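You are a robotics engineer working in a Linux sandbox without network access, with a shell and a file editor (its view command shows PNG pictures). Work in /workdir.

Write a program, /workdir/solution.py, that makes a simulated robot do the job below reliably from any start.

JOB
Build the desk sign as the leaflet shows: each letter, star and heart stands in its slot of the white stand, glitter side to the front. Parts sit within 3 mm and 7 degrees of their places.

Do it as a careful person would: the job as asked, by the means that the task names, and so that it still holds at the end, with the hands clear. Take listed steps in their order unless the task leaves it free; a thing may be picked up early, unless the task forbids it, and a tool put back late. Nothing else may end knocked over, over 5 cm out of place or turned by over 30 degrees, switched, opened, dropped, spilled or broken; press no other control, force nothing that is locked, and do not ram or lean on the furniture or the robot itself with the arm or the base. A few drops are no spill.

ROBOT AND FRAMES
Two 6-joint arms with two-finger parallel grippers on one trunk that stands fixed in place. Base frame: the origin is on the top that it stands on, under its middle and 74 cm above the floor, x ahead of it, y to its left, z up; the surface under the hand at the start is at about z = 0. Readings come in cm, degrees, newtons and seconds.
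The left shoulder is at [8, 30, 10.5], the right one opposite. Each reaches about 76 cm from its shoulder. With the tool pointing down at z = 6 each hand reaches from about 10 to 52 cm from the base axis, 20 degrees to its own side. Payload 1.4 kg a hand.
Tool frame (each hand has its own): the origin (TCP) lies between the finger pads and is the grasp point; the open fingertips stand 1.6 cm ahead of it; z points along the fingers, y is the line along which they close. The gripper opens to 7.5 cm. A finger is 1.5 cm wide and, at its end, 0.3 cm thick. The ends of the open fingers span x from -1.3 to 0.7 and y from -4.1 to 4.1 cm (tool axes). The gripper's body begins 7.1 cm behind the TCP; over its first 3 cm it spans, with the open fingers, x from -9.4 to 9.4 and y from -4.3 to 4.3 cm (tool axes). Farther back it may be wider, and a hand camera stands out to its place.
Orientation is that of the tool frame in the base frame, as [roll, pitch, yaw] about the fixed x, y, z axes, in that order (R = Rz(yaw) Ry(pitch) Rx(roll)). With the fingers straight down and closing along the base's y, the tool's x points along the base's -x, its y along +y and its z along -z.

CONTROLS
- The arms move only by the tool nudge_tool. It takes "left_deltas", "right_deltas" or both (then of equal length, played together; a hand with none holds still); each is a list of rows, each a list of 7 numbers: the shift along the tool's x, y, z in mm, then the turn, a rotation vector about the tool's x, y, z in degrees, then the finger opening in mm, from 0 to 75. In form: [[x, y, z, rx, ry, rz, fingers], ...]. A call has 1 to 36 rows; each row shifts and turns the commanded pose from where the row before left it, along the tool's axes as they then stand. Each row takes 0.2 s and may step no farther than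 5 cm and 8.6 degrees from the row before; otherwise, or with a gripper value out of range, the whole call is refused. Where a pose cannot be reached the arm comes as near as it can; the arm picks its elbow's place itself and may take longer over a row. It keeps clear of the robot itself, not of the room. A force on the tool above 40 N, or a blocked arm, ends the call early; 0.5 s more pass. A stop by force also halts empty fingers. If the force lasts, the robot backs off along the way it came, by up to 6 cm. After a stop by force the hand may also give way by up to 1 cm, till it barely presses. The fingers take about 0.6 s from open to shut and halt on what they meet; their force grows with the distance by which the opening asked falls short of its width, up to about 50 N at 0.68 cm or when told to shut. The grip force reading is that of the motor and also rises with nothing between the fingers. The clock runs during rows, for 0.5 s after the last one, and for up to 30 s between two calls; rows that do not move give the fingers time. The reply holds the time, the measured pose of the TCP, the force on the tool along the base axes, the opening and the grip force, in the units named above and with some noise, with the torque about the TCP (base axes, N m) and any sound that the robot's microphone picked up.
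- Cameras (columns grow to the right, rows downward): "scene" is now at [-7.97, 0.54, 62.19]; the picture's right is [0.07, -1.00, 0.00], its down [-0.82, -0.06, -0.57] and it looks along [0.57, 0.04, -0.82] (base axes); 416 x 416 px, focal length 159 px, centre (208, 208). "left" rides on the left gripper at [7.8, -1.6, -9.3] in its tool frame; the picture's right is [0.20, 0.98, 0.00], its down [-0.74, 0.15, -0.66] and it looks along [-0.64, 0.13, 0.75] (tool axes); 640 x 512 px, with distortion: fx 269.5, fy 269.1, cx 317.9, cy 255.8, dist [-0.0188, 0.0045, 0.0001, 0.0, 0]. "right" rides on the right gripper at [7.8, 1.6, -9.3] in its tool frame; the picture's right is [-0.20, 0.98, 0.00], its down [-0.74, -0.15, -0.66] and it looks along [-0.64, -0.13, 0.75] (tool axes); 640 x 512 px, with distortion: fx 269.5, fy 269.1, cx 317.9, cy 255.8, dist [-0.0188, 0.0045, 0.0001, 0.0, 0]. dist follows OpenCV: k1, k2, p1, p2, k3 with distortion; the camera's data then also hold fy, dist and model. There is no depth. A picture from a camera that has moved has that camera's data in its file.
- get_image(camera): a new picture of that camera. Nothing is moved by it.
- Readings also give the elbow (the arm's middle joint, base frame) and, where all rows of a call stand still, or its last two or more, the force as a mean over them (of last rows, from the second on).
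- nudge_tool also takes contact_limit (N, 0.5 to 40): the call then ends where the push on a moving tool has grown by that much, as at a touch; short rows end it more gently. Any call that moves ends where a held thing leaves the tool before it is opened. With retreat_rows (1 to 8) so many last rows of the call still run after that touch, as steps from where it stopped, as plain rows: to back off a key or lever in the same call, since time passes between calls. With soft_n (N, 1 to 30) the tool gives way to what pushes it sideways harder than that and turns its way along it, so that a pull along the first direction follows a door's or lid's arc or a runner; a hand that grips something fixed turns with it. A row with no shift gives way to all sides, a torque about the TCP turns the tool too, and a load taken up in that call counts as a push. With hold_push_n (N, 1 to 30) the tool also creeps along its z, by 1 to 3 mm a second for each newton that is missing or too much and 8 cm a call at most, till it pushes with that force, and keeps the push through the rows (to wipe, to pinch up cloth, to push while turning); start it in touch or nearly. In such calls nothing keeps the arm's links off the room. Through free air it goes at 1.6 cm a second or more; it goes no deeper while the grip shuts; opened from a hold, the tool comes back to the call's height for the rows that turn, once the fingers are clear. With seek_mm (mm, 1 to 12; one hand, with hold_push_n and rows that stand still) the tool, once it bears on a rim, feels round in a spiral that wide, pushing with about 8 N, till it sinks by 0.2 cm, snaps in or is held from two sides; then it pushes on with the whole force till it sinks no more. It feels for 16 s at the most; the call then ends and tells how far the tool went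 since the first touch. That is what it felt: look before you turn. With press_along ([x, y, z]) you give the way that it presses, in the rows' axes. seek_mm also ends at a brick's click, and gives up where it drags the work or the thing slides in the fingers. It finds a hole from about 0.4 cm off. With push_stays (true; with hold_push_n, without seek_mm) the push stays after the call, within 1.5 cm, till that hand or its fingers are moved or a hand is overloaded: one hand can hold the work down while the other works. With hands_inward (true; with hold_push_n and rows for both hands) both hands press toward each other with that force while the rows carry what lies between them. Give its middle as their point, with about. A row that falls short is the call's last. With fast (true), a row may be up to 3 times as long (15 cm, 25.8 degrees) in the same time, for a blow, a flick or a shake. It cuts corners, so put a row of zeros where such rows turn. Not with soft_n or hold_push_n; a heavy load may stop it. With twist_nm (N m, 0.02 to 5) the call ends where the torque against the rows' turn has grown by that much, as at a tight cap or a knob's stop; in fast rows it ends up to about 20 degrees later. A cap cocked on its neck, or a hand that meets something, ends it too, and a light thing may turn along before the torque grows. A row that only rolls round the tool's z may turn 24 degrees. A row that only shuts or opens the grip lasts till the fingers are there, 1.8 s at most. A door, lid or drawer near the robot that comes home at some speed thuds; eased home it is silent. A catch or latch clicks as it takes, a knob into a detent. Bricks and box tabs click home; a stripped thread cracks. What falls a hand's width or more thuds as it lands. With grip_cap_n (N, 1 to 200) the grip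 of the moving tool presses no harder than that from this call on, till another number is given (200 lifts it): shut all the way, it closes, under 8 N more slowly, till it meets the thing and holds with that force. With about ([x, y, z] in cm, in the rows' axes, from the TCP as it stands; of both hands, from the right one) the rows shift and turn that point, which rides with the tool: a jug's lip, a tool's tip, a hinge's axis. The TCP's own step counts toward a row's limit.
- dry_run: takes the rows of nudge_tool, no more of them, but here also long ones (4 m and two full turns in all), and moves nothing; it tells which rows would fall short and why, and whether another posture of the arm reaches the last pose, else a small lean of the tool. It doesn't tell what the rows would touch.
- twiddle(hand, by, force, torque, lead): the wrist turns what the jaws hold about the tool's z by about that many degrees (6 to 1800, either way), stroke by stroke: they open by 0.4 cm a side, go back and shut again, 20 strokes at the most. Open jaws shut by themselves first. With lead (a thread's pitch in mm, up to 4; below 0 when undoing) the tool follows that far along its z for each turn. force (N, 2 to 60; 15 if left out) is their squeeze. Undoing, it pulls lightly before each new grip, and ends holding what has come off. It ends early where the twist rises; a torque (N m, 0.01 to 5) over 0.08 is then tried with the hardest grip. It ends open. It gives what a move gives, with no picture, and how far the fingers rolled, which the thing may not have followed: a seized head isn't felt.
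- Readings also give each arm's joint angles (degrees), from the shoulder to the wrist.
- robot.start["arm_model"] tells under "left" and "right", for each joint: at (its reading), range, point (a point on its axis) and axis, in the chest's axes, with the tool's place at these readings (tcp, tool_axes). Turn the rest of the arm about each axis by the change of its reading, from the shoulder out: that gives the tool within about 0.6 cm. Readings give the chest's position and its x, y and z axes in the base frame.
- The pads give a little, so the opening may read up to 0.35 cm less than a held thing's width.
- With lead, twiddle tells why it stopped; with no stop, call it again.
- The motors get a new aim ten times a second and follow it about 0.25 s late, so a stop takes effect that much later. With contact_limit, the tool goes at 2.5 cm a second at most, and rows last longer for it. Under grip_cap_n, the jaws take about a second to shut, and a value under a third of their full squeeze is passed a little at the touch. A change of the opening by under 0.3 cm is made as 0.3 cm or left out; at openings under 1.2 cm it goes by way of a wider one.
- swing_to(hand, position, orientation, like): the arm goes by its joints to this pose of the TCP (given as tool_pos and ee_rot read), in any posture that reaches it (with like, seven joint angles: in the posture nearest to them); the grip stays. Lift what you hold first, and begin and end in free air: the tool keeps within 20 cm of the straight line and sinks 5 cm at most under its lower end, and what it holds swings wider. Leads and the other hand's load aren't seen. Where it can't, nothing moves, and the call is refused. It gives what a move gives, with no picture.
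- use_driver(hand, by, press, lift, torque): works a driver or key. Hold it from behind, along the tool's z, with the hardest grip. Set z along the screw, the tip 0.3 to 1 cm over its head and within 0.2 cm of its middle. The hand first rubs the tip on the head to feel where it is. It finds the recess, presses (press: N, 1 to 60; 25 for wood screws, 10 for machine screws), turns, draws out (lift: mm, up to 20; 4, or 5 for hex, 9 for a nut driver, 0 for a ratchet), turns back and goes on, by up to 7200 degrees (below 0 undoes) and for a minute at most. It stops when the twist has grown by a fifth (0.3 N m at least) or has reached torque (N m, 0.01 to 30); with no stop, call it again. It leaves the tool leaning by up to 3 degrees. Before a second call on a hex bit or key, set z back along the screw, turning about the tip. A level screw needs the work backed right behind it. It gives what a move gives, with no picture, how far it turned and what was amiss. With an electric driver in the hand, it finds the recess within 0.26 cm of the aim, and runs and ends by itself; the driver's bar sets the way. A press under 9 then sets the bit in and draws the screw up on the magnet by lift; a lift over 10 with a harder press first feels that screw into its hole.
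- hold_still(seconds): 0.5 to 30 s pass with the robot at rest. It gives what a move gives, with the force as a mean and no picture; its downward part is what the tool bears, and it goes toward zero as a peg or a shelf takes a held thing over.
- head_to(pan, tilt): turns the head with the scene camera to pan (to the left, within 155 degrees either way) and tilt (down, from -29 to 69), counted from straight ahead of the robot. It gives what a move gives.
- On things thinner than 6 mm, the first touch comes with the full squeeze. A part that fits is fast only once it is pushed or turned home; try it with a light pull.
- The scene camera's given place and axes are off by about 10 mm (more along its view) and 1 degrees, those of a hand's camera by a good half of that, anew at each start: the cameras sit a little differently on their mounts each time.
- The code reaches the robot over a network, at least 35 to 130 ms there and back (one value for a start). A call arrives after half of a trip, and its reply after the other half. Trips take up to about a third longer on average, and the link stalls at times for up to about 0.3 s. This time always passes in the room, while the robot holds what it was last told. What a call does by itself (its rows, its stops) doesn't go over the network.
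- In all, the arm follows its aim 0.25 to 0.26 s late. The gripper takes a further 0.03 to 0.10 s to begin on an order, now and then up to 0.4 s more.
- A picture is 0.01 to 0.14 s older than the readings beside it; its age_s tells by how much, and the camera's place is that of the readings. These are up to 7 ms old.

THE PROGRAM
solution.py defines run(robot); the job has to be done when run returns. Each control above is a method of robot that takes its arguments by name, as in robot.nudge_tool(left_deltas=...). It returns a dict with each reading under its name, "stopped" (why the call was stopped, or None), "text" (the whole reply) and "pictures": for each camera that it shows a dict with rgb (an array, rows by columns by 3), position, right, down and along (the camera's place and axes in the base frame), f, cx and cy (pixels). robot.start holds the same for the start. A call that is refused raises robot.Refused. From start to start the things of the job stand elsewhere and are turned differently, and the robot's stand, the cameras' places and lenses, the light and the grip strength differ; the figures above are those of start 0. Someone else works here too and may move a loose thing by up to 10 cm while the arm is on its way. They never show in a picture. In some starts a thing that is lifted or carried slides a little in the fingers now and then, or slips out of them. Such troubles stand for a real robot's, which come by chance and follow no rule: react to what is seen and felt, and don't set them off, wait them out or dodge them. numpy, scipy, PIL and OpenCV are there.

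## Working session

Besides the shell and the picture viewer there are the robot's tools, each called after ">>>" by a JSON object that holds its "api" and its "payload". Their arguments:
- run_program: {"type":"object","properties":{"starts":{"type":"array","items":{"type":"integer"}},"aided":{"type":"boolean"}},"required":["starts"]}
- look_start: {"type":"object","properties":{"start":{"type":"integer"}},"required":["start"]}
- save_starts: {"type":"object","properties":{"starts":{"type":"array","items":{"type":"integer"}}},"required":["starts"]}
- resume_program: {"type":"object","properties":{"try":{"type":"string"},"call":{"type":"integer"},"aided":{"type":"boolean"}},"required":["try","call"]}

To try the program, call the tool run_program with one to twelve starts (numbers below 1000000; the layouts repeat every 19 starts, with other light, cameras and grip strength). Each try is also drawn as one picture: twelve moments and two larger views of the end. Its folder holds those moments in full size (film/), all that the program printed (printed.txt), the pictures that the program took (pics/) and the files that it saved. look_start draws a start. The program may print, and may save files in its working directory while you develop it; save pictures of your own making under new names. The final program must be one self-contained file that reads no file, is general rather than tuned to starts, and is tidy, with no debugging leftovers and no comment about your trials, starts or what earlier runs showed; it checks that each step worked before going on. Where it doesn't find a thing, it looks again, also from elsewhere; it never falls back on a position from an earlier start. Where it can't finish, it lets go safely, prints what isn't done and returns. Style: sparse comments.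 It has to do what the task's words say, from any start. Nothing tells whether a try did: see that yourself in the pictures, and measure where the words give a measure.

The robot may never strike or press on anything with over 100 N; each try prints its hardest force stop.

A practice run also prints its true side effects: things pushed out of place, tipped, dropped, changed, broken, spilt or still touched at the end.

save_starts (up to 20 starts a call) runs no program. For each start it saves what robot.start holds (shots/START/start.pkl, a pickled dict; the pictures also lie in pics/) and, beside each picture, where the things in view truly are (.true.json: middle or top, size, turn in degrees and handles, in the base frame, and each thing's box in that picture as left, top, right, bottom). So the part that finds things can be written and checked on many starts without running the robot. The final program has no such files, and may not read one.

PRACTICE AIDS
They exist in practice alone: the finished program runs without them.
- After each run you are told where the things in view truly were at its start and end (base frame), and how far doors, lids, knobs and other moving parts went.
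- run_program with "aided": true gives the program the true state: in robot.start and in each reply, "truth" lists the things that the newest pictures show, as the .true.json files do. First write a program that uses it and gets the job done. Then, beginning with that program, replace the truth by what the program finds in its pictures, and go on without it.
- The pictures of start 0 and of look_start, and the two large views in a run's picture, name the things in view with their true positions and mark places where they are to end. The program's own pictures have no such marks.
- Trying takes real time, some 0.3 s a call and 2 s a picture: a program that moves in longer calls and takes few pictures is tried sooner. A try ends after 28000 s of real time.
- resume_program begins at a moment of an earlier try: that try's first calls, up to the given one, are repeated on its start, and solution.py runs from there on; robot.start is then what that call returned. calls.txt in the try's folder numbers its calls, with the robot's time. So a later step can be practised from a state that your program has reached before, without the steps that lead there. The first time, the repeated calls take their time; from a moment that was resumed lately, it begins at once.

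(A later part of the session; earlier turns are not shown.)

View /workdir/all_scene.png

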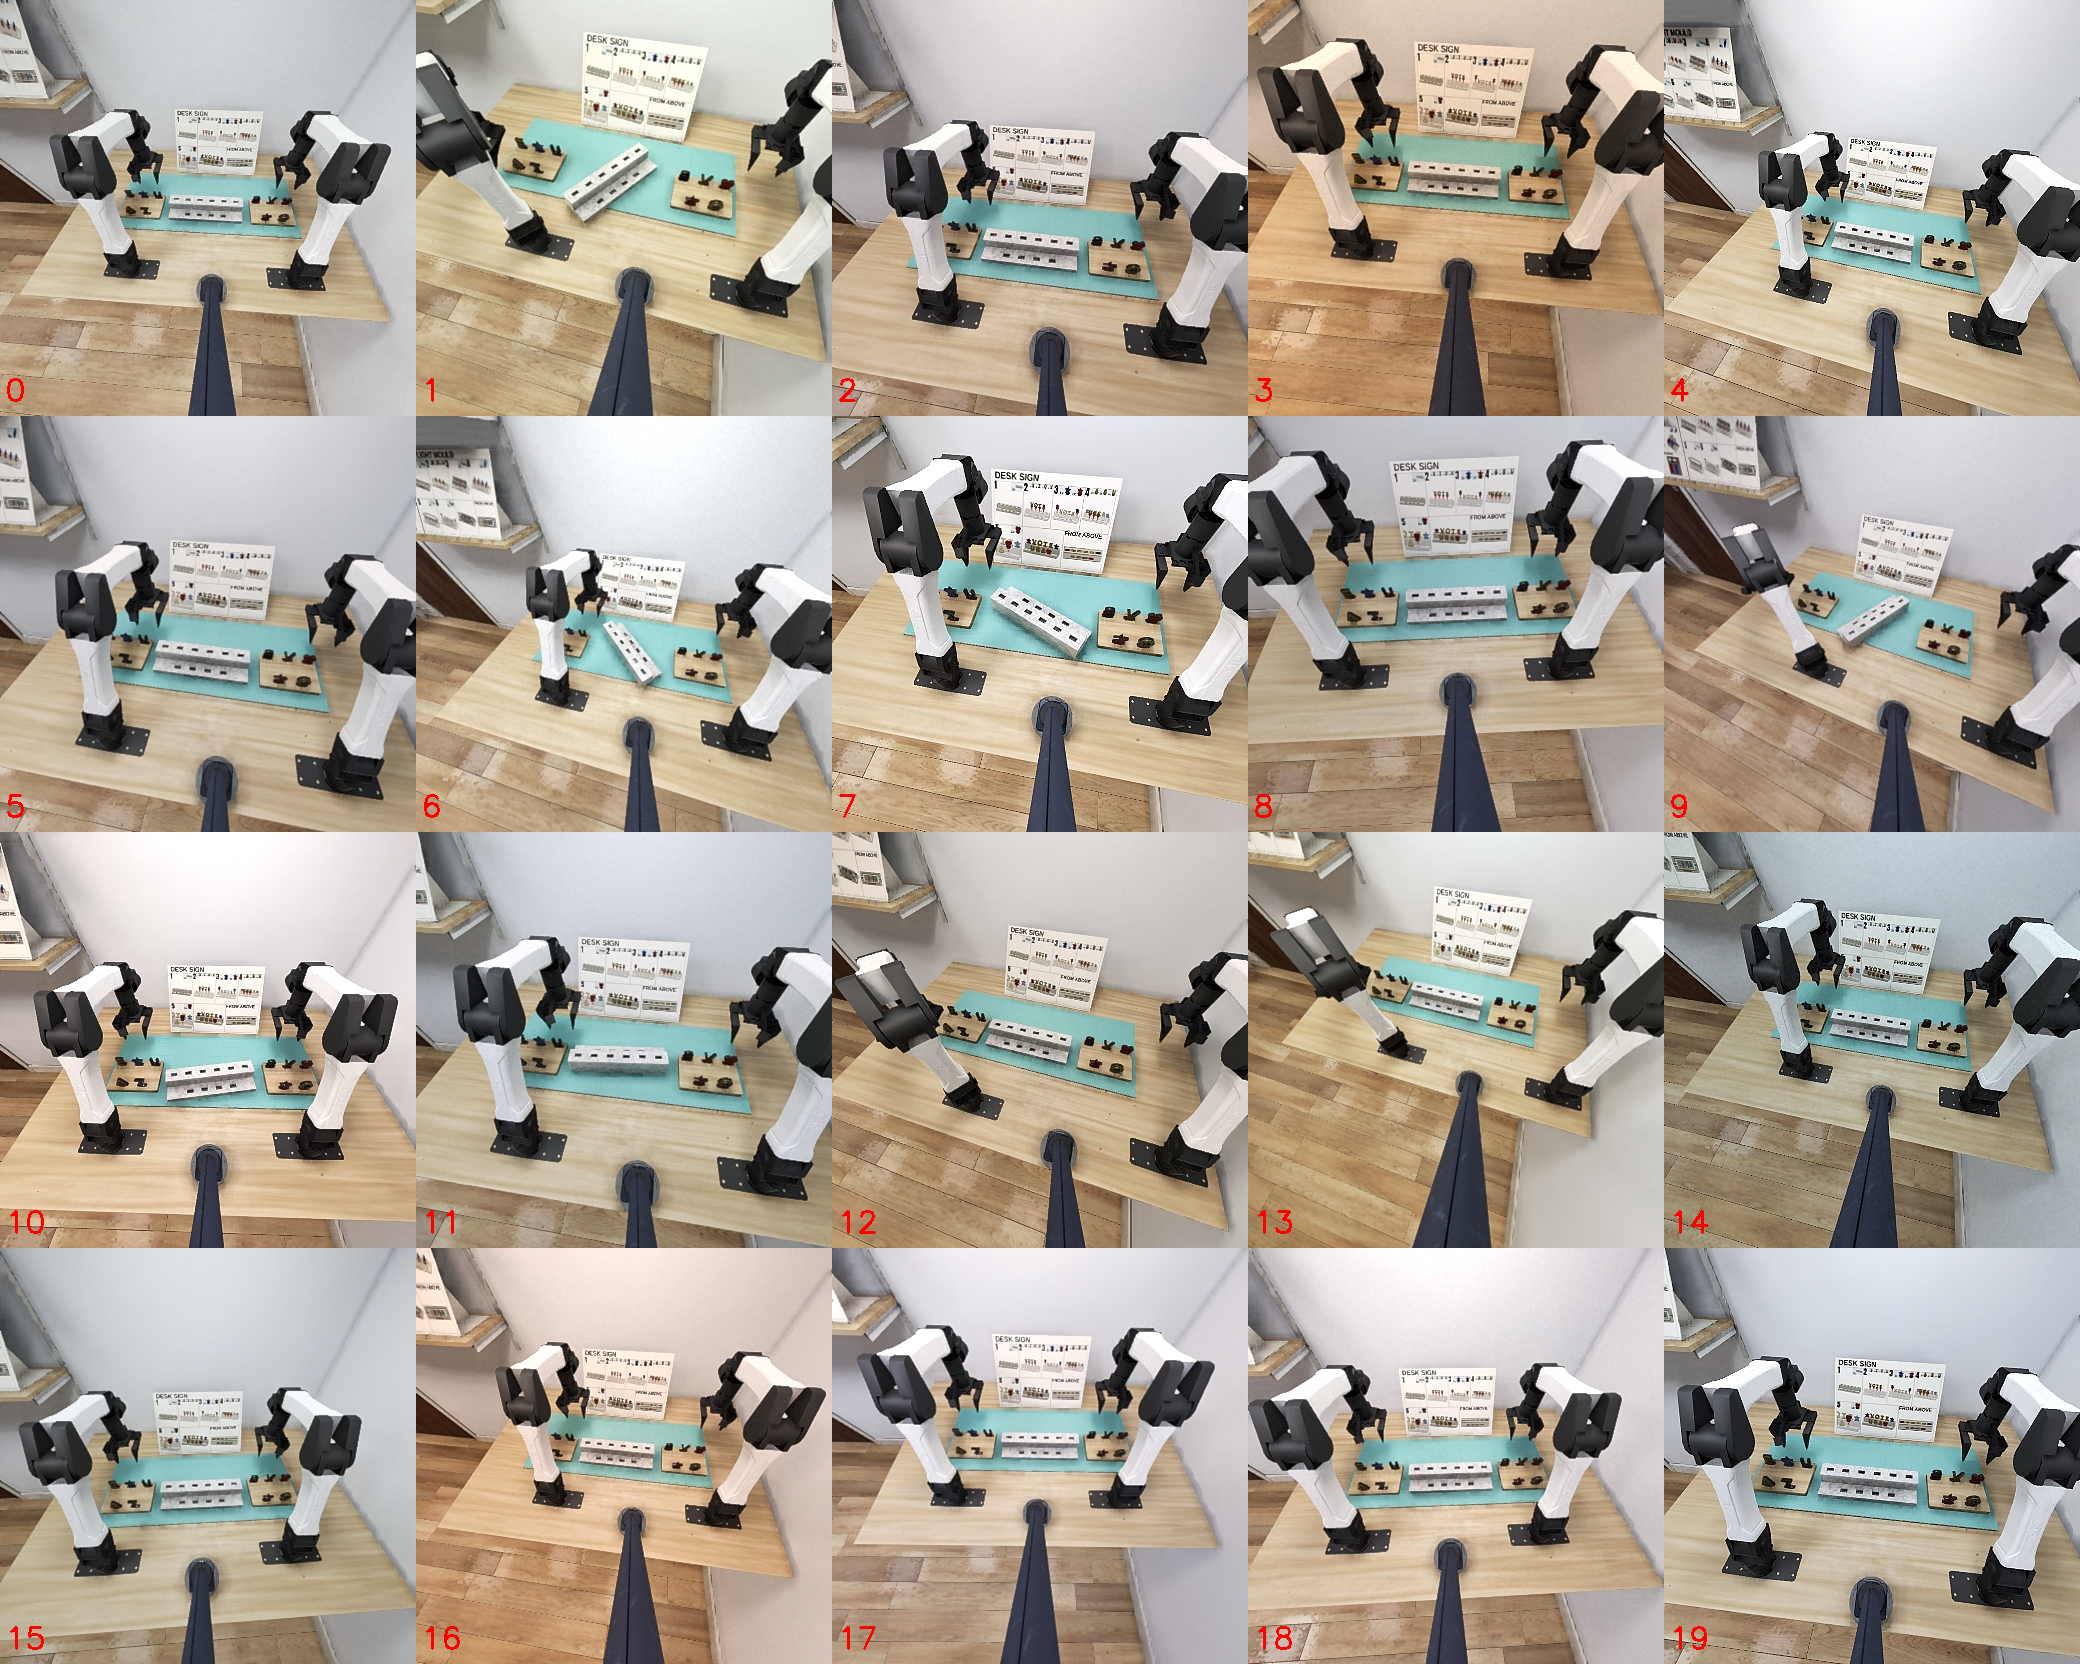

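View /workdir/z.png

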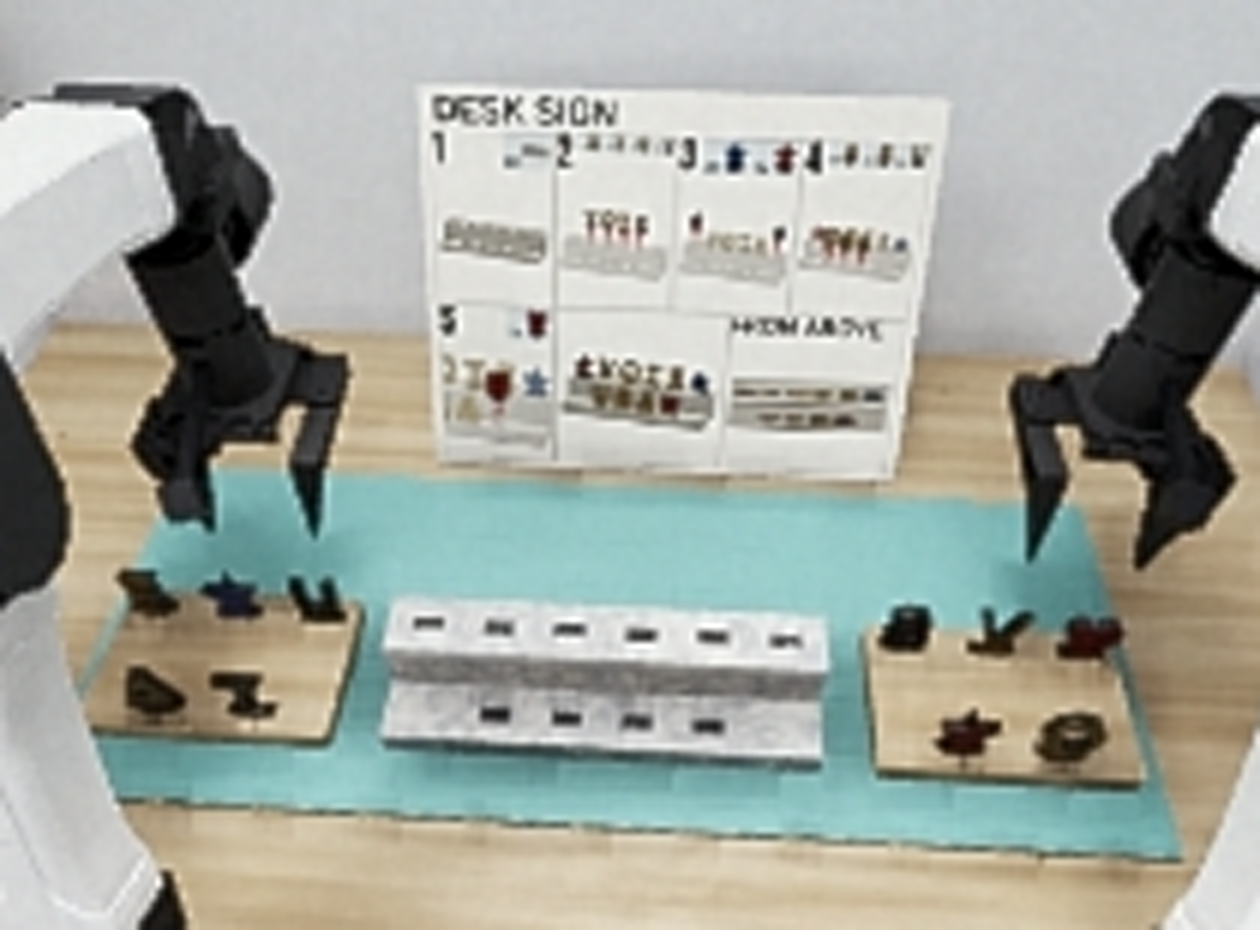

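```bash
mkdir -p /workdir/dev; cd /workdir/dev; cat > xlib.py <<'E'
import numpy as np, cv2, pickle, time
from scipy.spatial.transform import Rotation as Rot
def rv(v): return Rot.from_rotvec(np.radians(v)).as_matrix()
def pose(R,p):
    T=np.eye(4);T[:3,:3]=R;T[:3,3]=p;return T
def read_pose(r,h): return pose(Rot.from_euler('xyz',r[h+'_ee_rot'],degrees=True).as_matrix(),r[h+'_tool_pos'])
def eul(T): return Rot.from_matrix(T[:3,:3]).as_euler('xyz',degrees=True)
DOWN=np.diag([-1.,1,-1])
class Kin:
    def __init__(s,start,h):
        m=start['arm_model'][h]; c=np.array(start['chest position'])
        s.at=np.array(m['at']);s.rng=np.array(m['range']);s.pt=np.array(m['point'])+c;s.ax=np.array(m['axis'])
        s.idx=[0,1,3,4,5,6]
        for i in s.idx: s.ax[i]/=np.linalg.norm(s.ax[i])
        U,_,V=np.linalg.svd(np.array(m['tool_axes']).T)
        s.T0=pose(U@V,np.array(m['tcp'])+c)
    def fk(s,q,jac=False):
        T=np.eye(4);P=[];A=[]
        for i in s.idx:
            P.append(T[:3,:3]@s.pt[i]+T[:3,3]);A.append(T[:3,:3]@s.ax[i])
            R=cv2.Rodrigues(s.ax[i]*np.radians(q[i]-s.at[i]))[0]
            T=T@pose(R,s.pt[i]-R@s.pt[i])
        T=T@s.T0
        if not jac: return T
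        P=np.array(P);A=np.array(A)
        return T,np.vstack([np.cross(A,T[:3,3]-P).T,A.T*20])
    def ik(s,T,q0):
        q=np.array(q0,float)
        for it in range(100):
            F,J=s.fk(q,True)
            e=np.r_[T[:3,3]-F[:3,3],20*cv2.Rodrigues(T[:3,:3]@F[:3,:3].T)[0].ravel()]
            if np.linalg.norm(e)<1e-3: break
            d=np.degrees(J.T@np.linalg.solve(J@J.T+0.5*np.eye(6),e))
            d*=min(1,15/np.abs(d).max())
            q[s.idx]+=d;q=np.clip(q,s.rng[:,0],s.rng[:,1])
        return q,np.linalg.norm(e)
def rows_between(A,B,grip,step=3.0,turn=6.0):
    w=Rot.from_matrix(A[:3,:3].T@B[:3,:3]).as_rotvec(degrees=True)
    n=int(max(1,np.ceil(np.linalg.norm(B[:3,3]-A[:3,3])/step),np.ceil(np.linalg.norm(w)/turn)))
    d=(B[:3,3]-A[:3,3])/n
    return [[*(10*(A[:3,:3]@rv(w*k/n)).T@d),*(w/n),grip] for k in range(n)]
def tool(p,yaw=0,lean=0,side=0):
    return pose(rv([0,0,yaw])@DOWN@rv([0,-lean,0])@rv([side,0,0]),p)
class X:
    def __init__(s,robot):
        s.r=robot;s.last=robot.start;s.log=[('start',robot.start)]
        s.cmd={h:read_pose(robot.start,h) for h in('left','right')};s.grip={'left':75,'right':75}
        s.kin={h:Kin(robot.start,h) for h in s.cmd}
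    def rep(s,h,tag):
        r=s.last;M=read_pose(r,h);C=s.cmd[h]
        print(tag,h,'t',r['clock'],'pos',r[h+'_tool_pos'],'err',np.round(M[:3,3]-C[:3,3],2),np.round(Rot.from_matrix(M[:3,:3]@C[:3,:3].T).as_rotvec(degrees=True),1),'F',r[h+'_wrist_force'],'w',r[h+'_width'],r[h+'_finger_force'],'q',r[h+'_joint angles'],r['stopped'],list(r.get('pictures',{})))
    def go(s,h,T,grip=None,step=3.0,tag='go',**kw):
        if grip is not None: s.grip[h]=grip
        rows=rows_between(s.cmd[h],T,s.grip[h],step)
        rows=[[float(v) for v in r] for r in rows]
        for k in range(0,len(rows),36):
            s.last=s.r.nudge_tool(**{h+'_deltas':rows[k:k+36]},**kw)
        s.cmd[h]=T.copy();s.rep(h,tag)
    def pic(s,c,name):
        r=s.r.get_image(camera=c);p=r['pictures'][c]
        d={k:v for k,v in r.items() if k!='pictures'};d['pic']=dict(p);d['state']={k:v for k,v in s.last.items() if k!='pictures'};d['cmd']={k:v.copy() for k,v in s.cmd.items()};d['cam']=c
        pickle.dump(d,open(name+'.pkl','wb'));cv2.imwrite(name+'.png',np.array(p['rgb'])[...,::-1])
        return d
E
cat > e1.py <<'E'
def run(robot):
    x=X(robot);t0=time.time()
    for h in('left','right'):
        x.go(h,x.cmd[h]); print(time.time()-t0)
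    print(x.last['text']);print(x.last.keys(),type(x.last['pictures']))
    x.go('right',x.cmd['right'])
    x.go('left',tool([30,30,22]))
    x.go('right',tool([30,-30,22]));print(time.time()-t0)
    d=x.pic('right','r_holder');print(d.keys(),d.get('text'));print(time.time()-t0)
    x.go('right',tool([30,-30,22]))
    x.go('right',tool([46,-8,18],yaw=15,lean=25));x.pic('right','leaf1')
    x.go('right',tool([52,-2,14],yaw=12,lean=35));x.pic('right','leaf2')
    x.go('right',tool([52,-2,22],yaw=12,lean=40));x.pic('right','leaf3')
    x.go('right',tool([30,-2,22],yaw=12,lean=0));x.pic('right','stand1')
    x.go('right',tool([24,-2,16],yaw=12,lean=-15));x.pic('right','stand2')
    x.go('right',tool([22,-25,14],yaw=0,lean=0));x.pic('right','hold1')
    x.go('right',tool([32,-25,12],yaw=0,lean=0));x.pic('right','hold2')
    x.go('left',tool([22,33,14],yaw=0,lean=0));x.pic('left','hold3')
    x.go('left',tool([32,33,12],yaw=0,lean=0));x.pic('left','hold4')
    x.go('left',tool([32,33,22],yaw=0,lean=0))
    x.go('right',tool([32,-25,22],yaw=0,lean=0))
    x.go('left',tool([32,14,20],yaw=-90,lean=0))
    x.go('right',tool([32,-4,26],yaw=90,lean=40));x.pic('right','grip1');x.pic('left','grip1l')
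    x.go('left',tool([32,14,20],yaw=0,lean=0));x.pic('right','grip2')
    x.go('left',tool([32,14,20],yaw=0,lean=0),grip=12);x.go('left',x.cmd['left']);x.pic('right','grip3');x.pic('left','grip3l')
    x.go('left',tool([32,14,20],yaw=-90,lean=0));x.pic('right','grip4')
    print(time.time()-t0)
E
cat xlib.py e1.py > ../solution.py
python3 - <<'E'
import sys;sys.path.insert(0,'.')
from xlib import *
s=pickle.load(open('../shots/0/start.pkl','rb'))
print(tool([0,0,0],lean=30)[:3,2])
k=Kin(s,'right')
for T in [tool([46,-8,18],yaw=15,lean=25),tool([52,-2,14],yaw=12,lean=35),tool([52,-2,22],yaw=12,lean=40),tool([30,-2,22],yaw=12,lean=0),tool([24,-2,16],yaw=12,lean=-15),tool([22,-25,14]),tool([32,-4,26],yaw=90,lean=40)]:
    print(np.round(k.ik(T,k.at)[0]),k.ik(T,k.at)[1])
E
```

```text
[ 0.5        0.        -0.8660254]
[30. 32.  0. 51. 72. 96. 13.] 3.629764129169018e-05
[ 34.  42.   0.  47.  58. 102.  18.] 0.0007711242228611571
[ 34.  48.   0.  20.  74. 104.  17.] 0.4426791561766681
[46. 47.  0.  5. 88. 90. 34.] 15.733049503402686
[48. 35.  0. 52. 88. 81. 36.] 9.034324189544575
[ 14. -13.   0. 113.  80.  90.  14.] 5.624304615037906e-05
[ 36.  10.   0.  67.  78.  59. -47.] 0.0009918623125164678
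```

```bash
cd /workdir/dev; cat > e1.py <<'E'
def run(robot):
    x=X(robot);t0=time.time()
    for h in('left','right'):
        x.go(h,x.cmd[h]); print(time.time()-t0)
    print(x.last['text']);print(x.last.keys(),type(x.last['pictures']))
    x.go('right',x.cmd['right'])
    x.go('left',tool([30,30,16]))
    x.go('right',tool([30,-30,16]));print(time.time()-t0)
    d=x.pic('right','r_holder');print(d.keys(),d.get('text'));print(time.time()-t0)
    x.go('right',tool([30,-30,16]))
    x.go('right',tool([46,-8,18],yaw=15,lean=25));x.pic('right','leaf1')
    x.go('right',tool([52,-2,14],yaw=12,lean=35));x.pic('right','leaf2')
    x.go('right',tool([52,-2,21],yaw=12,lean=40));x.pic('right','leaf3')
    x.go('right',tool([32,-4,17],yaw=12,lean=10));x.pic('right','stand1')
    x.go('right',tool([25,-2,13],yaw=12,lean=0));x.pic('right','stand2')
    x.go('right',tool([22,-25,12],yaw=0,lean=0));x.pic('right','hold1')
    x.go('right',tool([32,-25,11],yaw=0,lean=0));x.pic('right','hold2')
    x.go('left',tool([22,33,12],yaw=0,lean=0));x.pic('left','hold3')
    x.go('left',tool([32,33,11],yaw=0,lean=0));x.pic('left','hold4')
    x.go('left',tool([32,33,16],yaw=0,lean=0))
    x.go('right',tool([32,-25,16],yaw=0,lean=0))
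    x.go('left',tool([32,16,16],yaw=-90,lean=0))
    x.go('right',tool([32,-4,22],yaw=90,lean=50));x.pic('right','grip1');x.pic('left','grip1l')
    x.go('left',tool([32,16,16],yaw=0,lean=0));x.pic('right','grip2')
    x.go('left',tool([32,16,16],yaw=0,lean=0),grip=12);x.go('left',x.cmd['left']);x.pic('right','grip3');x.pic('left','grip3l')
    x.go('left',tool([32,16,16],yaw=-90,lean=0));x.pic('right','grip4')
    print(time.time()-t0)
E
cat xlib.py e1.py > ../solution.py
```

```text
(no output)
```

>>> {"api": "run_program", "payload": {"starts": [0], "aided": true}}

```text
start 0: the program ran to its end; ended at 41 s after 39 calls; force stops 0; side effects: none; picture: runs/003_start0/film.png
truly, at the start (base frame, cm): sign stand middle [32.0, 4.2, 3.9], turned -90.0 degrees; standing star middle [29.0, -21.7, 4.1], turned -90.0 degrees; standing v letter middle [38.0, -25.3, 4.0], turned -90.0 degrees; standing o letter middle [29.0, -28.9, 4.2], turned -90.0 degrees; standing t letter middle [29.0, 30.1, 4.0], turned 90.0 degrees; standing e letter middle [38.0, 40.5, 4.0], turned -90.0 degrees; standing star middle [38.0, 33.7, 4.1], turned -90.0 degrees; standing u letter middle [38.0, 26.9, 4.1], turned 90.0 degrees; standing s letter middle [38.0, -18.5, 4.1], turned 90.0 degrees; standing a letter middle [29.0, 37.3, 4.1], turned -90.0 degrees; standing heart middle [38.0, -32.1, 3.9], turned -90.0 degrees; letter holder middle [33.5, 33.7, 1.7], turned -90.0 degrees; letter holder middle [33.5, -25.3, 1.7], turned -90.0 degrees; work board middle [39.0, 4.2, 0.4], turned -90.0 degrees; sign leaflet middle [67.8, 0.7, 13.3], turned -90.0 degrees
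truly, at the end (base frame, cm): sign stand middle [32.0, 4.2, 3.9], turned -90.0 degrees; standing star middle [29.0, -21.7, 4.1], turned -90.0 degrees; standing v letter middle [38.0, -25.3, 4.0], turned -90.0 degrees; standing o letter middle [29.0, -28.9, 4.2], turned -90.0 degrees; standing t letter middle [29.0, 30.1, 4.0], turned 90.0 degrees; standing e letter middle [38.0, 40.5, 4.0], turned -90.0 degrees; standing star middle [38.0, 33.7, 4.1], turned -90.0 degrees; standing u letter middle [38.0, 26.9, 4.1], turned 90.0 degrees; standing s letter middle [38.0, -18.5, 4.1], turned 90.0 degrees; standing a letter middle [29.0, 37.3, 4.1], turned -90.0 degrees; standing heart middle [38.0, -32.1, 3.9], turned -90.0 degrees; work board middle [39.0, 4.2, 0.4], turned -90.0 degrees; letter holder middle [33.5, 33.7, 1.7], turned -90.0 degrees; letter holder middle [33.5, -25.3, 1.7], turned -90.0 degrees; sign leaflet middle [67.8, 0.7, 13.3], turned -90.0 degrees
1.9, 17.5] None []
go right t 11.2 pos [52.1, -1.85, 21.66] err [0.1  0.15 0.66] [ 1.2 -1.   0. ] F [-3.7, -2.8, -2.6] w 7.51 0.0 q [34.2, 46.7, 0.0, 22.9, 71.1, 103.7, 17.6] None []
go right t 13.2 pos [32.9, -3.69, 17.21] err [0.9  0.31 0.21] [ 0.3 -1.1  0.3] F [3.6, 2.6, 3.5] w 7.51 0.0 q [43.4, 25.1, 0.0, 61.9, 83.4, 95.6, 30.6] None []
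go right t 14.5 pos [25.34, -2.13, 12.79] err [ 0.34 -0.13 -0.21] [-0.7  0.   0.2] F [4.0, 3.9, 1.5] w 7.51 0.1 q [50.8, 23.1, 0.0, 76.0, 81.4, 90.4, 38.6] None []
go right t 16.9 pos [22.24, -24.93, 12.1] err [0.24 0.07 0.1 ] [-0.5 -0.   0.1] F [-1.0, 1.3, -0.9] w 7.51 0.1 q [14.2, -13.0, 0.0, 117.0, 76.1, 90.5, 14.1] None []
go right t 18.3 pos [31.85, -25.19, 11.18] err [-0.15 -0.19  0.18] [-0.5 -0.2 -0.1] F [-4.3, 0.3, -1.6] w 7.51 0.0 q [9.3, 7.4, 0.0, 99.7, 72.8, 90.5, 9.4] None []
go left t 19.8 pos [22.19, 32.7, 12.16] err [ 0.19 -0.3   0.16] [-0.2  0.1  0.3] F [2.5, -0.6, 2.8] w 7.51 0.0 q [-7.6, -14.0, 0.0, 117.6, 76.5, 89.8, -7.3] None []
go left t 21.2 pos [31.35, 32.98, 11.19] err [-0.65 -0.02  0.19] [-0.2  0.8  0.1] F [-3.5, -0.7, -2.3] w 7.51 0.0 q [-5.8, 6.7, 0.0, 100.6, 73.5, 89.8, -5.8] None []
go left t 22.4 pos [31.87, 33.02, 15.97] err [-0.13  0.02 -0.03] [-0.2  0.1  0.1] F [-4.7, -1.0, -3.0] w 7.51 0.1 q [-5.8, 7.5, 0.0, 88.7, 83.9, 89.8, -5.7] None []
go right t 23.4 pos [31.97, -25.19, 15.91] err [-0.03 -0.19 -0.09] [-0.5 -0.3 -0.1] F [-4.5, -1.7, -1.5] w 7.51 0.1 q [9.3, 7.9, 0.0, 88.2, 83.5, 90.5, 9.4] None []
go left t 26.9 pos [31.84, 16.15, 15.91] err [-0.16  0.15 -0.09] [-0.   0.2  0.6] F [-2.0, 1.2, -1.7] w 7.51 0.0 q [35.1, 10.3, 0.0, 85.6, 84.2, 89.9, -54.2] None []
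go right t 30.9 pos [31.91, -4.59, 21.79] err [-0.09 -0.59 -0.21] [-0.8  0.5 -1.2] F [-2.7, -1.9, -2.7] w 7.51 0.0 q [31.3, -0.7, 0.0, 92.1, 56.9, 50.1, -45.6] None []
go left t 34.6 pos [32.08, 15.74, 15.91] err [ 0.08 -0.26 -0.09] [ 0.  -0.  -0.6] F [0.6, 0.2, 0.5] w 7.51 0.0 q [25.1, 14.8, 0.0, 80.0, 85.2, 90.0, 24.5] None []
go left t 35.9 pos [32.07, 15.78, 15.88] err [ 0.07 -0.22 -0.12] [-0.1  0.1 -0.5] F [1.0, -0.2, 0.2] w 1.24 0.1 q [25.0, 14.8, 0.0, 80.1, 85.2, 89.9, 24.5] None []
go left t 36.7 pos [32.07, 15.78, 15.88] err [ 0.07 -0.22 -0.12] [-0.1  0.1 -0.5] F [0.7, -1.7, 0.3] w 1.24 0.1 q [25.0, 14.8, 0.0, 80.1, 85.2, 89.9, 24.5] None []
go left t 40.4 pos [32.22, 15.9, 15.9] err [ 0.22 -0.1  -0.1 ] [0.2 0.3 1. ] F [2.9, -1.7, 1.8] w 1.24 0.1 q [35.1, 11.6, 0.0, 84.1, 84.6, 90.0, -53.9] None []
26.86471462249756
```

```bash
cd /workdir/runs/003_start0; ls . pics film; head -c 4500 printed.txt; head -20 calls.txt | cut -c1-200
```

```text
.:
calls.txt
film
film.png
grip1.pkl
grip1.png
grip1l.pkl
grip1l.png
grip2.pkl
grip2.png
grip3.pkl
grip3.png
grip3l.pkl
grip3l.png
grip4.pkl
grip4.png
hold1.pkl
hold1.png
hold2.pkl
hold2.png
hold3.pkl
hold3.png
hold4.pkl
hold4.png
leaf1.pkl
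leaf1.png
leaf2.pkl
leaf2.png
leaf3.pkl
leaf3.png
pics
printed.txt
r_holder.pkl
r_holder.png
solution.py
stand1.pkl
stand1.png
stand2.pkl
stand2.png

film:
00_0s.png
01_5s.png
02_5s.png
03_11s.png
04_17s.png
05_17s.png
06_22s.png
07_22s.png
08_31s.png
09_36s.png
10_36s.png
11_41s.png

pics:
000_left.json
000_left.png
000_right.json
000_right.png
000_scene.json
000_scene.png
007_right.json
007_right.png
010_right.json
010_right.png
012_right.json
012_right.png
015_right.json
015_right.png
017_right.json
017_right.png
019_right.json
019_right.png
022_right.json
022_right.png
024_right.json
024_right.png
026_left.json
026_left.png
028_left.json
028_left.png
035_right.json
035_right.png
036_left.json
036_left.png
038_right.json
038_right.png
042_right.json
042_right.png
043_left.json
043_left.png
045_right.json
045_right.png
go left t 0.8 pos [39.39, 29.51, 12.37] err [-0.01 -0.03  0.  ] [0. 0. 0.] F [0.7, -0.3, 0.0] w 7.51 0.1 q [0.5, 24.7, 0.0, 74.9, 81.4, 89.6, 0.6] None []
0.36350488662719727
go right t 1.5 pos [39.82, -29.54, 12.42] err [0.   0.02 0.  ] [ 0.  -0.   0.1] F [-0.5, 0.7, -0.2] w 7.51 0.1 q [0.5, 25.5, 0.0, 73.6, 81.6, 89.7, 0.6] None []
0.7016639709472656
clock: 1.5
left_tool_pos: [39.39, 29.51, 12.37]
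left_ee_rot: [-179.6, -1.0, -179.9]
left_wrist_force: [-0.3, 0.4, -0.1]
left_mean force: [0.11, 0.06, 0.1]
left_ft_torque: [0.02, -0.03, 0.01]
left_width: 7.51
left_finger_force: 0.0
left_joint angles: [0.5, 24.7, 0.0, 74.9, 81.4, 89.6, 0.6]
left_elbow: [19.0, 29.91, 34.5]
right_tool_pos: [39.82, -29.54, 12.42]
right_ee_rot: [179.7, -0.7, 180.0]
right_wrist_force: [-0.5, 0.7, -0.2]
right_mean force: [-0.14, -0.02, -0.14]
right_ft_torque: [-0.03, 0.01, -0.01]
right_width: 7.51
right_finger_force: 0.1
right_joint angles: [0.5, 25.5, 0.0, 73.6, 81.6, 89.7, 0.6]
right_elbow: [19.3, -29.91, 34.28]
right joints allow a turn about the tool's z of: [120.0, -120.0]
chest position: [0.01, -0.0, 10.52]
chest axes: [[1.0, 0.0, 0.0], [0.0, 1.0, 0.0], [0.0, 0.0, 1.0]]
head pan, tilt: [3.9, 55.2]
dict_keys(['stopped', 'text', 'clock', 'left_tool_pos', 'left_ee_rot', 'left_wrist_force', 'left_mean force', 'left_ft_torque', 'left_width', 'left_finger_force', 'left_joint angles', 'left_elbow', 'right_tool_pos', 'right_ee_rot', 'right_wrist_force', 'right_mean force', 'right_ft_torque', 'right_width', 'right_finger_force', 'right_joint angles', 'right_elbow', "right joints allow a turn about the tool's z of", 'chest position', 'chest axes', 'head pan, tilt', 'truth', 'pictures']) <class 'dict'>
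go right t 2.3 pos [39.82, -29.54, 12.42] err [0.   0.02 0.  ] [ 0.  -0.   0.1] F [1.1, -0.2, 1.3] w 7.51 0.1 q [0.5, 25.5, 0.0, 73.6, 81.6, 89.7, 0.6] None []
go left t 3.7 pos [30.5, 29.93, 16.06] err [ 0.5  -0.07  0.06] [-0.2 -0.3  0.2] F [2.9, -0.7, 1.8] w 7.51 0.1 q [0.0, 3.8, 0.0, 92.5, 83.4, 89.8, 0.2] None []
go right t 5.0 pos [30.51, -29.72, 16.07] err [0.51 0.28 0.07] [ 0.2 -0.1 -0.1] F [2.5, 1.0, 0.3] w 7.51 0.0 q [0.4, 4.0, 0.0, 92.4, 83.5, 89.8, 0.5] None []
2.2757985591888428
dict_keys(['stopped', 'text', 'taken', 'truth', 'pic', 'state', 'cmd', 'cam']) taken
2.9784862995147705
go right t 5.9 pos [30.49, -29.72, 16.07] err [0.49 0.28 0.07] [ 0.2 -0.  -0.1] F [3.5, 1.1, 0.3] w 7.51 0.1 q [0.4, 4.0, 0.0, 92.3, 83.6, 89.8, 0.5] None []
go right t 8.5 pos [45.57, -8.32, 18.17] err [-0.43 -0.32  0.17] [0.2 0.2 0. ] F [-3.8, -3.1, -3.5] w 7.51 0.1 q [29.6, 30.6, 0.0, 53.1, 72.1, 95.8, 13.3] None []
go right t 9.9 pos [51.57, -2.52, 14.21] err [-0.43 -0.52  0.21] [-0.3  0.5  0.3] F [-6.8, -5.4, -2.7] w 7.51 0.2 q [33.4, 41.1, 0.0, 48.2, 58.0, 101.9, 17.5] None []
go right t 11.2 pos [52.1, -1.85, 21.66] err [0.1  0.15 0.66] [ 1.2 -1.   0. ] F [-3.7, -2.8, -2.6] w 7.51 0.0 q [34.2, 46.7, 0.0, 22.9, 71.1, 103.7, 17.6] None []
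go right t 13.2 pos [32.9, -3.69, 17.21] err [0.9  0.31 0.21] [ 0.3 -1.1  0.3] F [3.6, 2.6, 3.5] w 7.51 0.0 q [43.4, 25.1, 0.0, 61.9, 83.4, 95.6, 30.6] None []
go right t 14.5 pos [25.34, -2.13, 12.79] err [ 0.34 -0.13 -0.21] [-0.7  0.   0.2] F [4.0, 3.9, 1.5] w 7.51 0.1 q [50.8, 23.1, 0.0, 76.0, 81.4, 90.4, 38.6] None []
go right t 16.9 pos [22.24, -24.93, 12.1] err [0.24 0.07 0.1 ] [-0.5 -0.   0.1] F [-1.0, 1.3, -0.9] w 7.51 0.1 q [14.2, -13.0, 0.0, 117.0, 76.1, 90.5, 14.1] None []
go right t 18.3 pos [31.85, -25.19, 11.18] err [-0.15 -0.19  0.18] [-0.5 -0.2 -0.1] F [-4.3, 0.3, -1.6] w 7.51 0.0 q [9.3, 7.4, 0.0, 99.7, 72.8, 90.5, 9.4] None []
go left t 19.8 pos [22.19, 32.7, 12.16] err [ 0.19 -0.3   0.16] [-0.2  0.1  0.3] F [2.5, -0.6, 2.8] w 7.51 0.0 q [-7.6, -14.0, 0.0, 117.6, 76.5, 89.8, -7.3] None []
go left t 21.2 pos [31.35, 32.98, 11.19] err [-0.65 -0.02  0.19] [-0.2  0.8  0.1] F [-3.5, -0.7, -2.3] w 7.51 0.0 q [-5.8, 6.7, 0.0, 100.6, 73.5, 89.8, -5.8] None []
go left t 22.4 pos [31.87, 33.02, 15.97] err [-0.13  0.02 -0.03] [-0.2  0.1  0.1] F [-4.7, -1.0, -3.0] w 7.51 0.1 q [-5.8, 7.5, 0.0, 88.7, 83.9, 89.8, -5.7] None []
go right t 23.4 pos [31.97, -25.19, 15.91] err [-0.03 -0.19 -0.09] [-0.5 -0.3 -0.1] F [-4.5, -1.7, -1.5] w 7.51 0.1 q [9.3, 7.9, 0.0, 88.2, 83.5, 90.5, 9.4] None []
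go left t 26.9 pos [31.84, 16.15, 15.91] err [-0.16  0.15 -0.09] [-0.   0.2  0.6] F [-2.0, 1.2, -1.7] w 7.51 0.0 q [35.1, 10.3, 0.0, 85.6, 84.2, 89.9, -54.2] None []
go right t 30.9 pos [31.91, -4.59, 21.79] err [-0.09 -0.59 -0.21] [-1 0.8 s nudge_tool
2 1.5 s nudge_tool
3 2.3 s nudge_tool
4 3.7 s nudge_tool
5 5.0 s nudge_tool
6 5.1 s get_image
7 5.9 s nudge_tool
8 8.5 s nudge_tool
9 8.5 s get_image
10 9.9 s nudge_tool
11 10.0 s get_image
12 11.2 s nudge_tool
13 11.2 s get_image
14 13.2 s nudge_tool
15 13.3 s get_image
16 14.5 s nudge_tool
17 14.6 s get_image
18 16.9 s nudge_tool
19 16.9 s get_image
20 18.3 s nudge_tool
```

```bash
cd /workdir/runs/003_start0; cat > /workdir/dev/grid.py <<'E'
import sys,cv2,numpy as np
# grid.py out cols scale rot180 files...
out,cols,sc,fl=sys.argv[1],int(sys.argv[2]),float(sys.argv[3]),int(sys.argv[4])
ims=[]
for f in sys.argv[5:]:
    im=cv2.imread(f)
    if fl: im=im[::-1,::-1].copy()
    im=cv2.resize(im,None,fx=sc,fy=sc,interpolation=cv2.INTER_CUBIC if sc>1 else cv2.INTER_AREA)
    cv2.putText(im,f.split('/')[-1][:-4],(4,16),0,0.55,(0,0,255),2);ims.append(im)
H=max(i.shape[0] for i in ims);W=max(i.shape[1] for i in ims)
ims=[cv2.copyMakeBorder(i,0,H-i.shape[0],0,W-i.shape[1],0) for i in ims]
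while len(ims)%cols: ims.append(ims[0]*0)
cv2.imwrite(out,np.vstack([np.hstack(ims[r:r+cols]) for r in range(0,len(ims),cols)]))
E
python3 /workdir/dev/grid.py /workdir/z.png 2 1.5 1 leaf1.png leaf2.png stand1.png stand2.png; python3 /workdir/dev/grid.py /workdir/z2.png 2 1.5 1 hold1.png hold2.png hold3.png hold4.png;  python3 /workdir/dev/grid.py /workdir/z3.png 3 1 1 grip*.png
```

```text
(no output)
```

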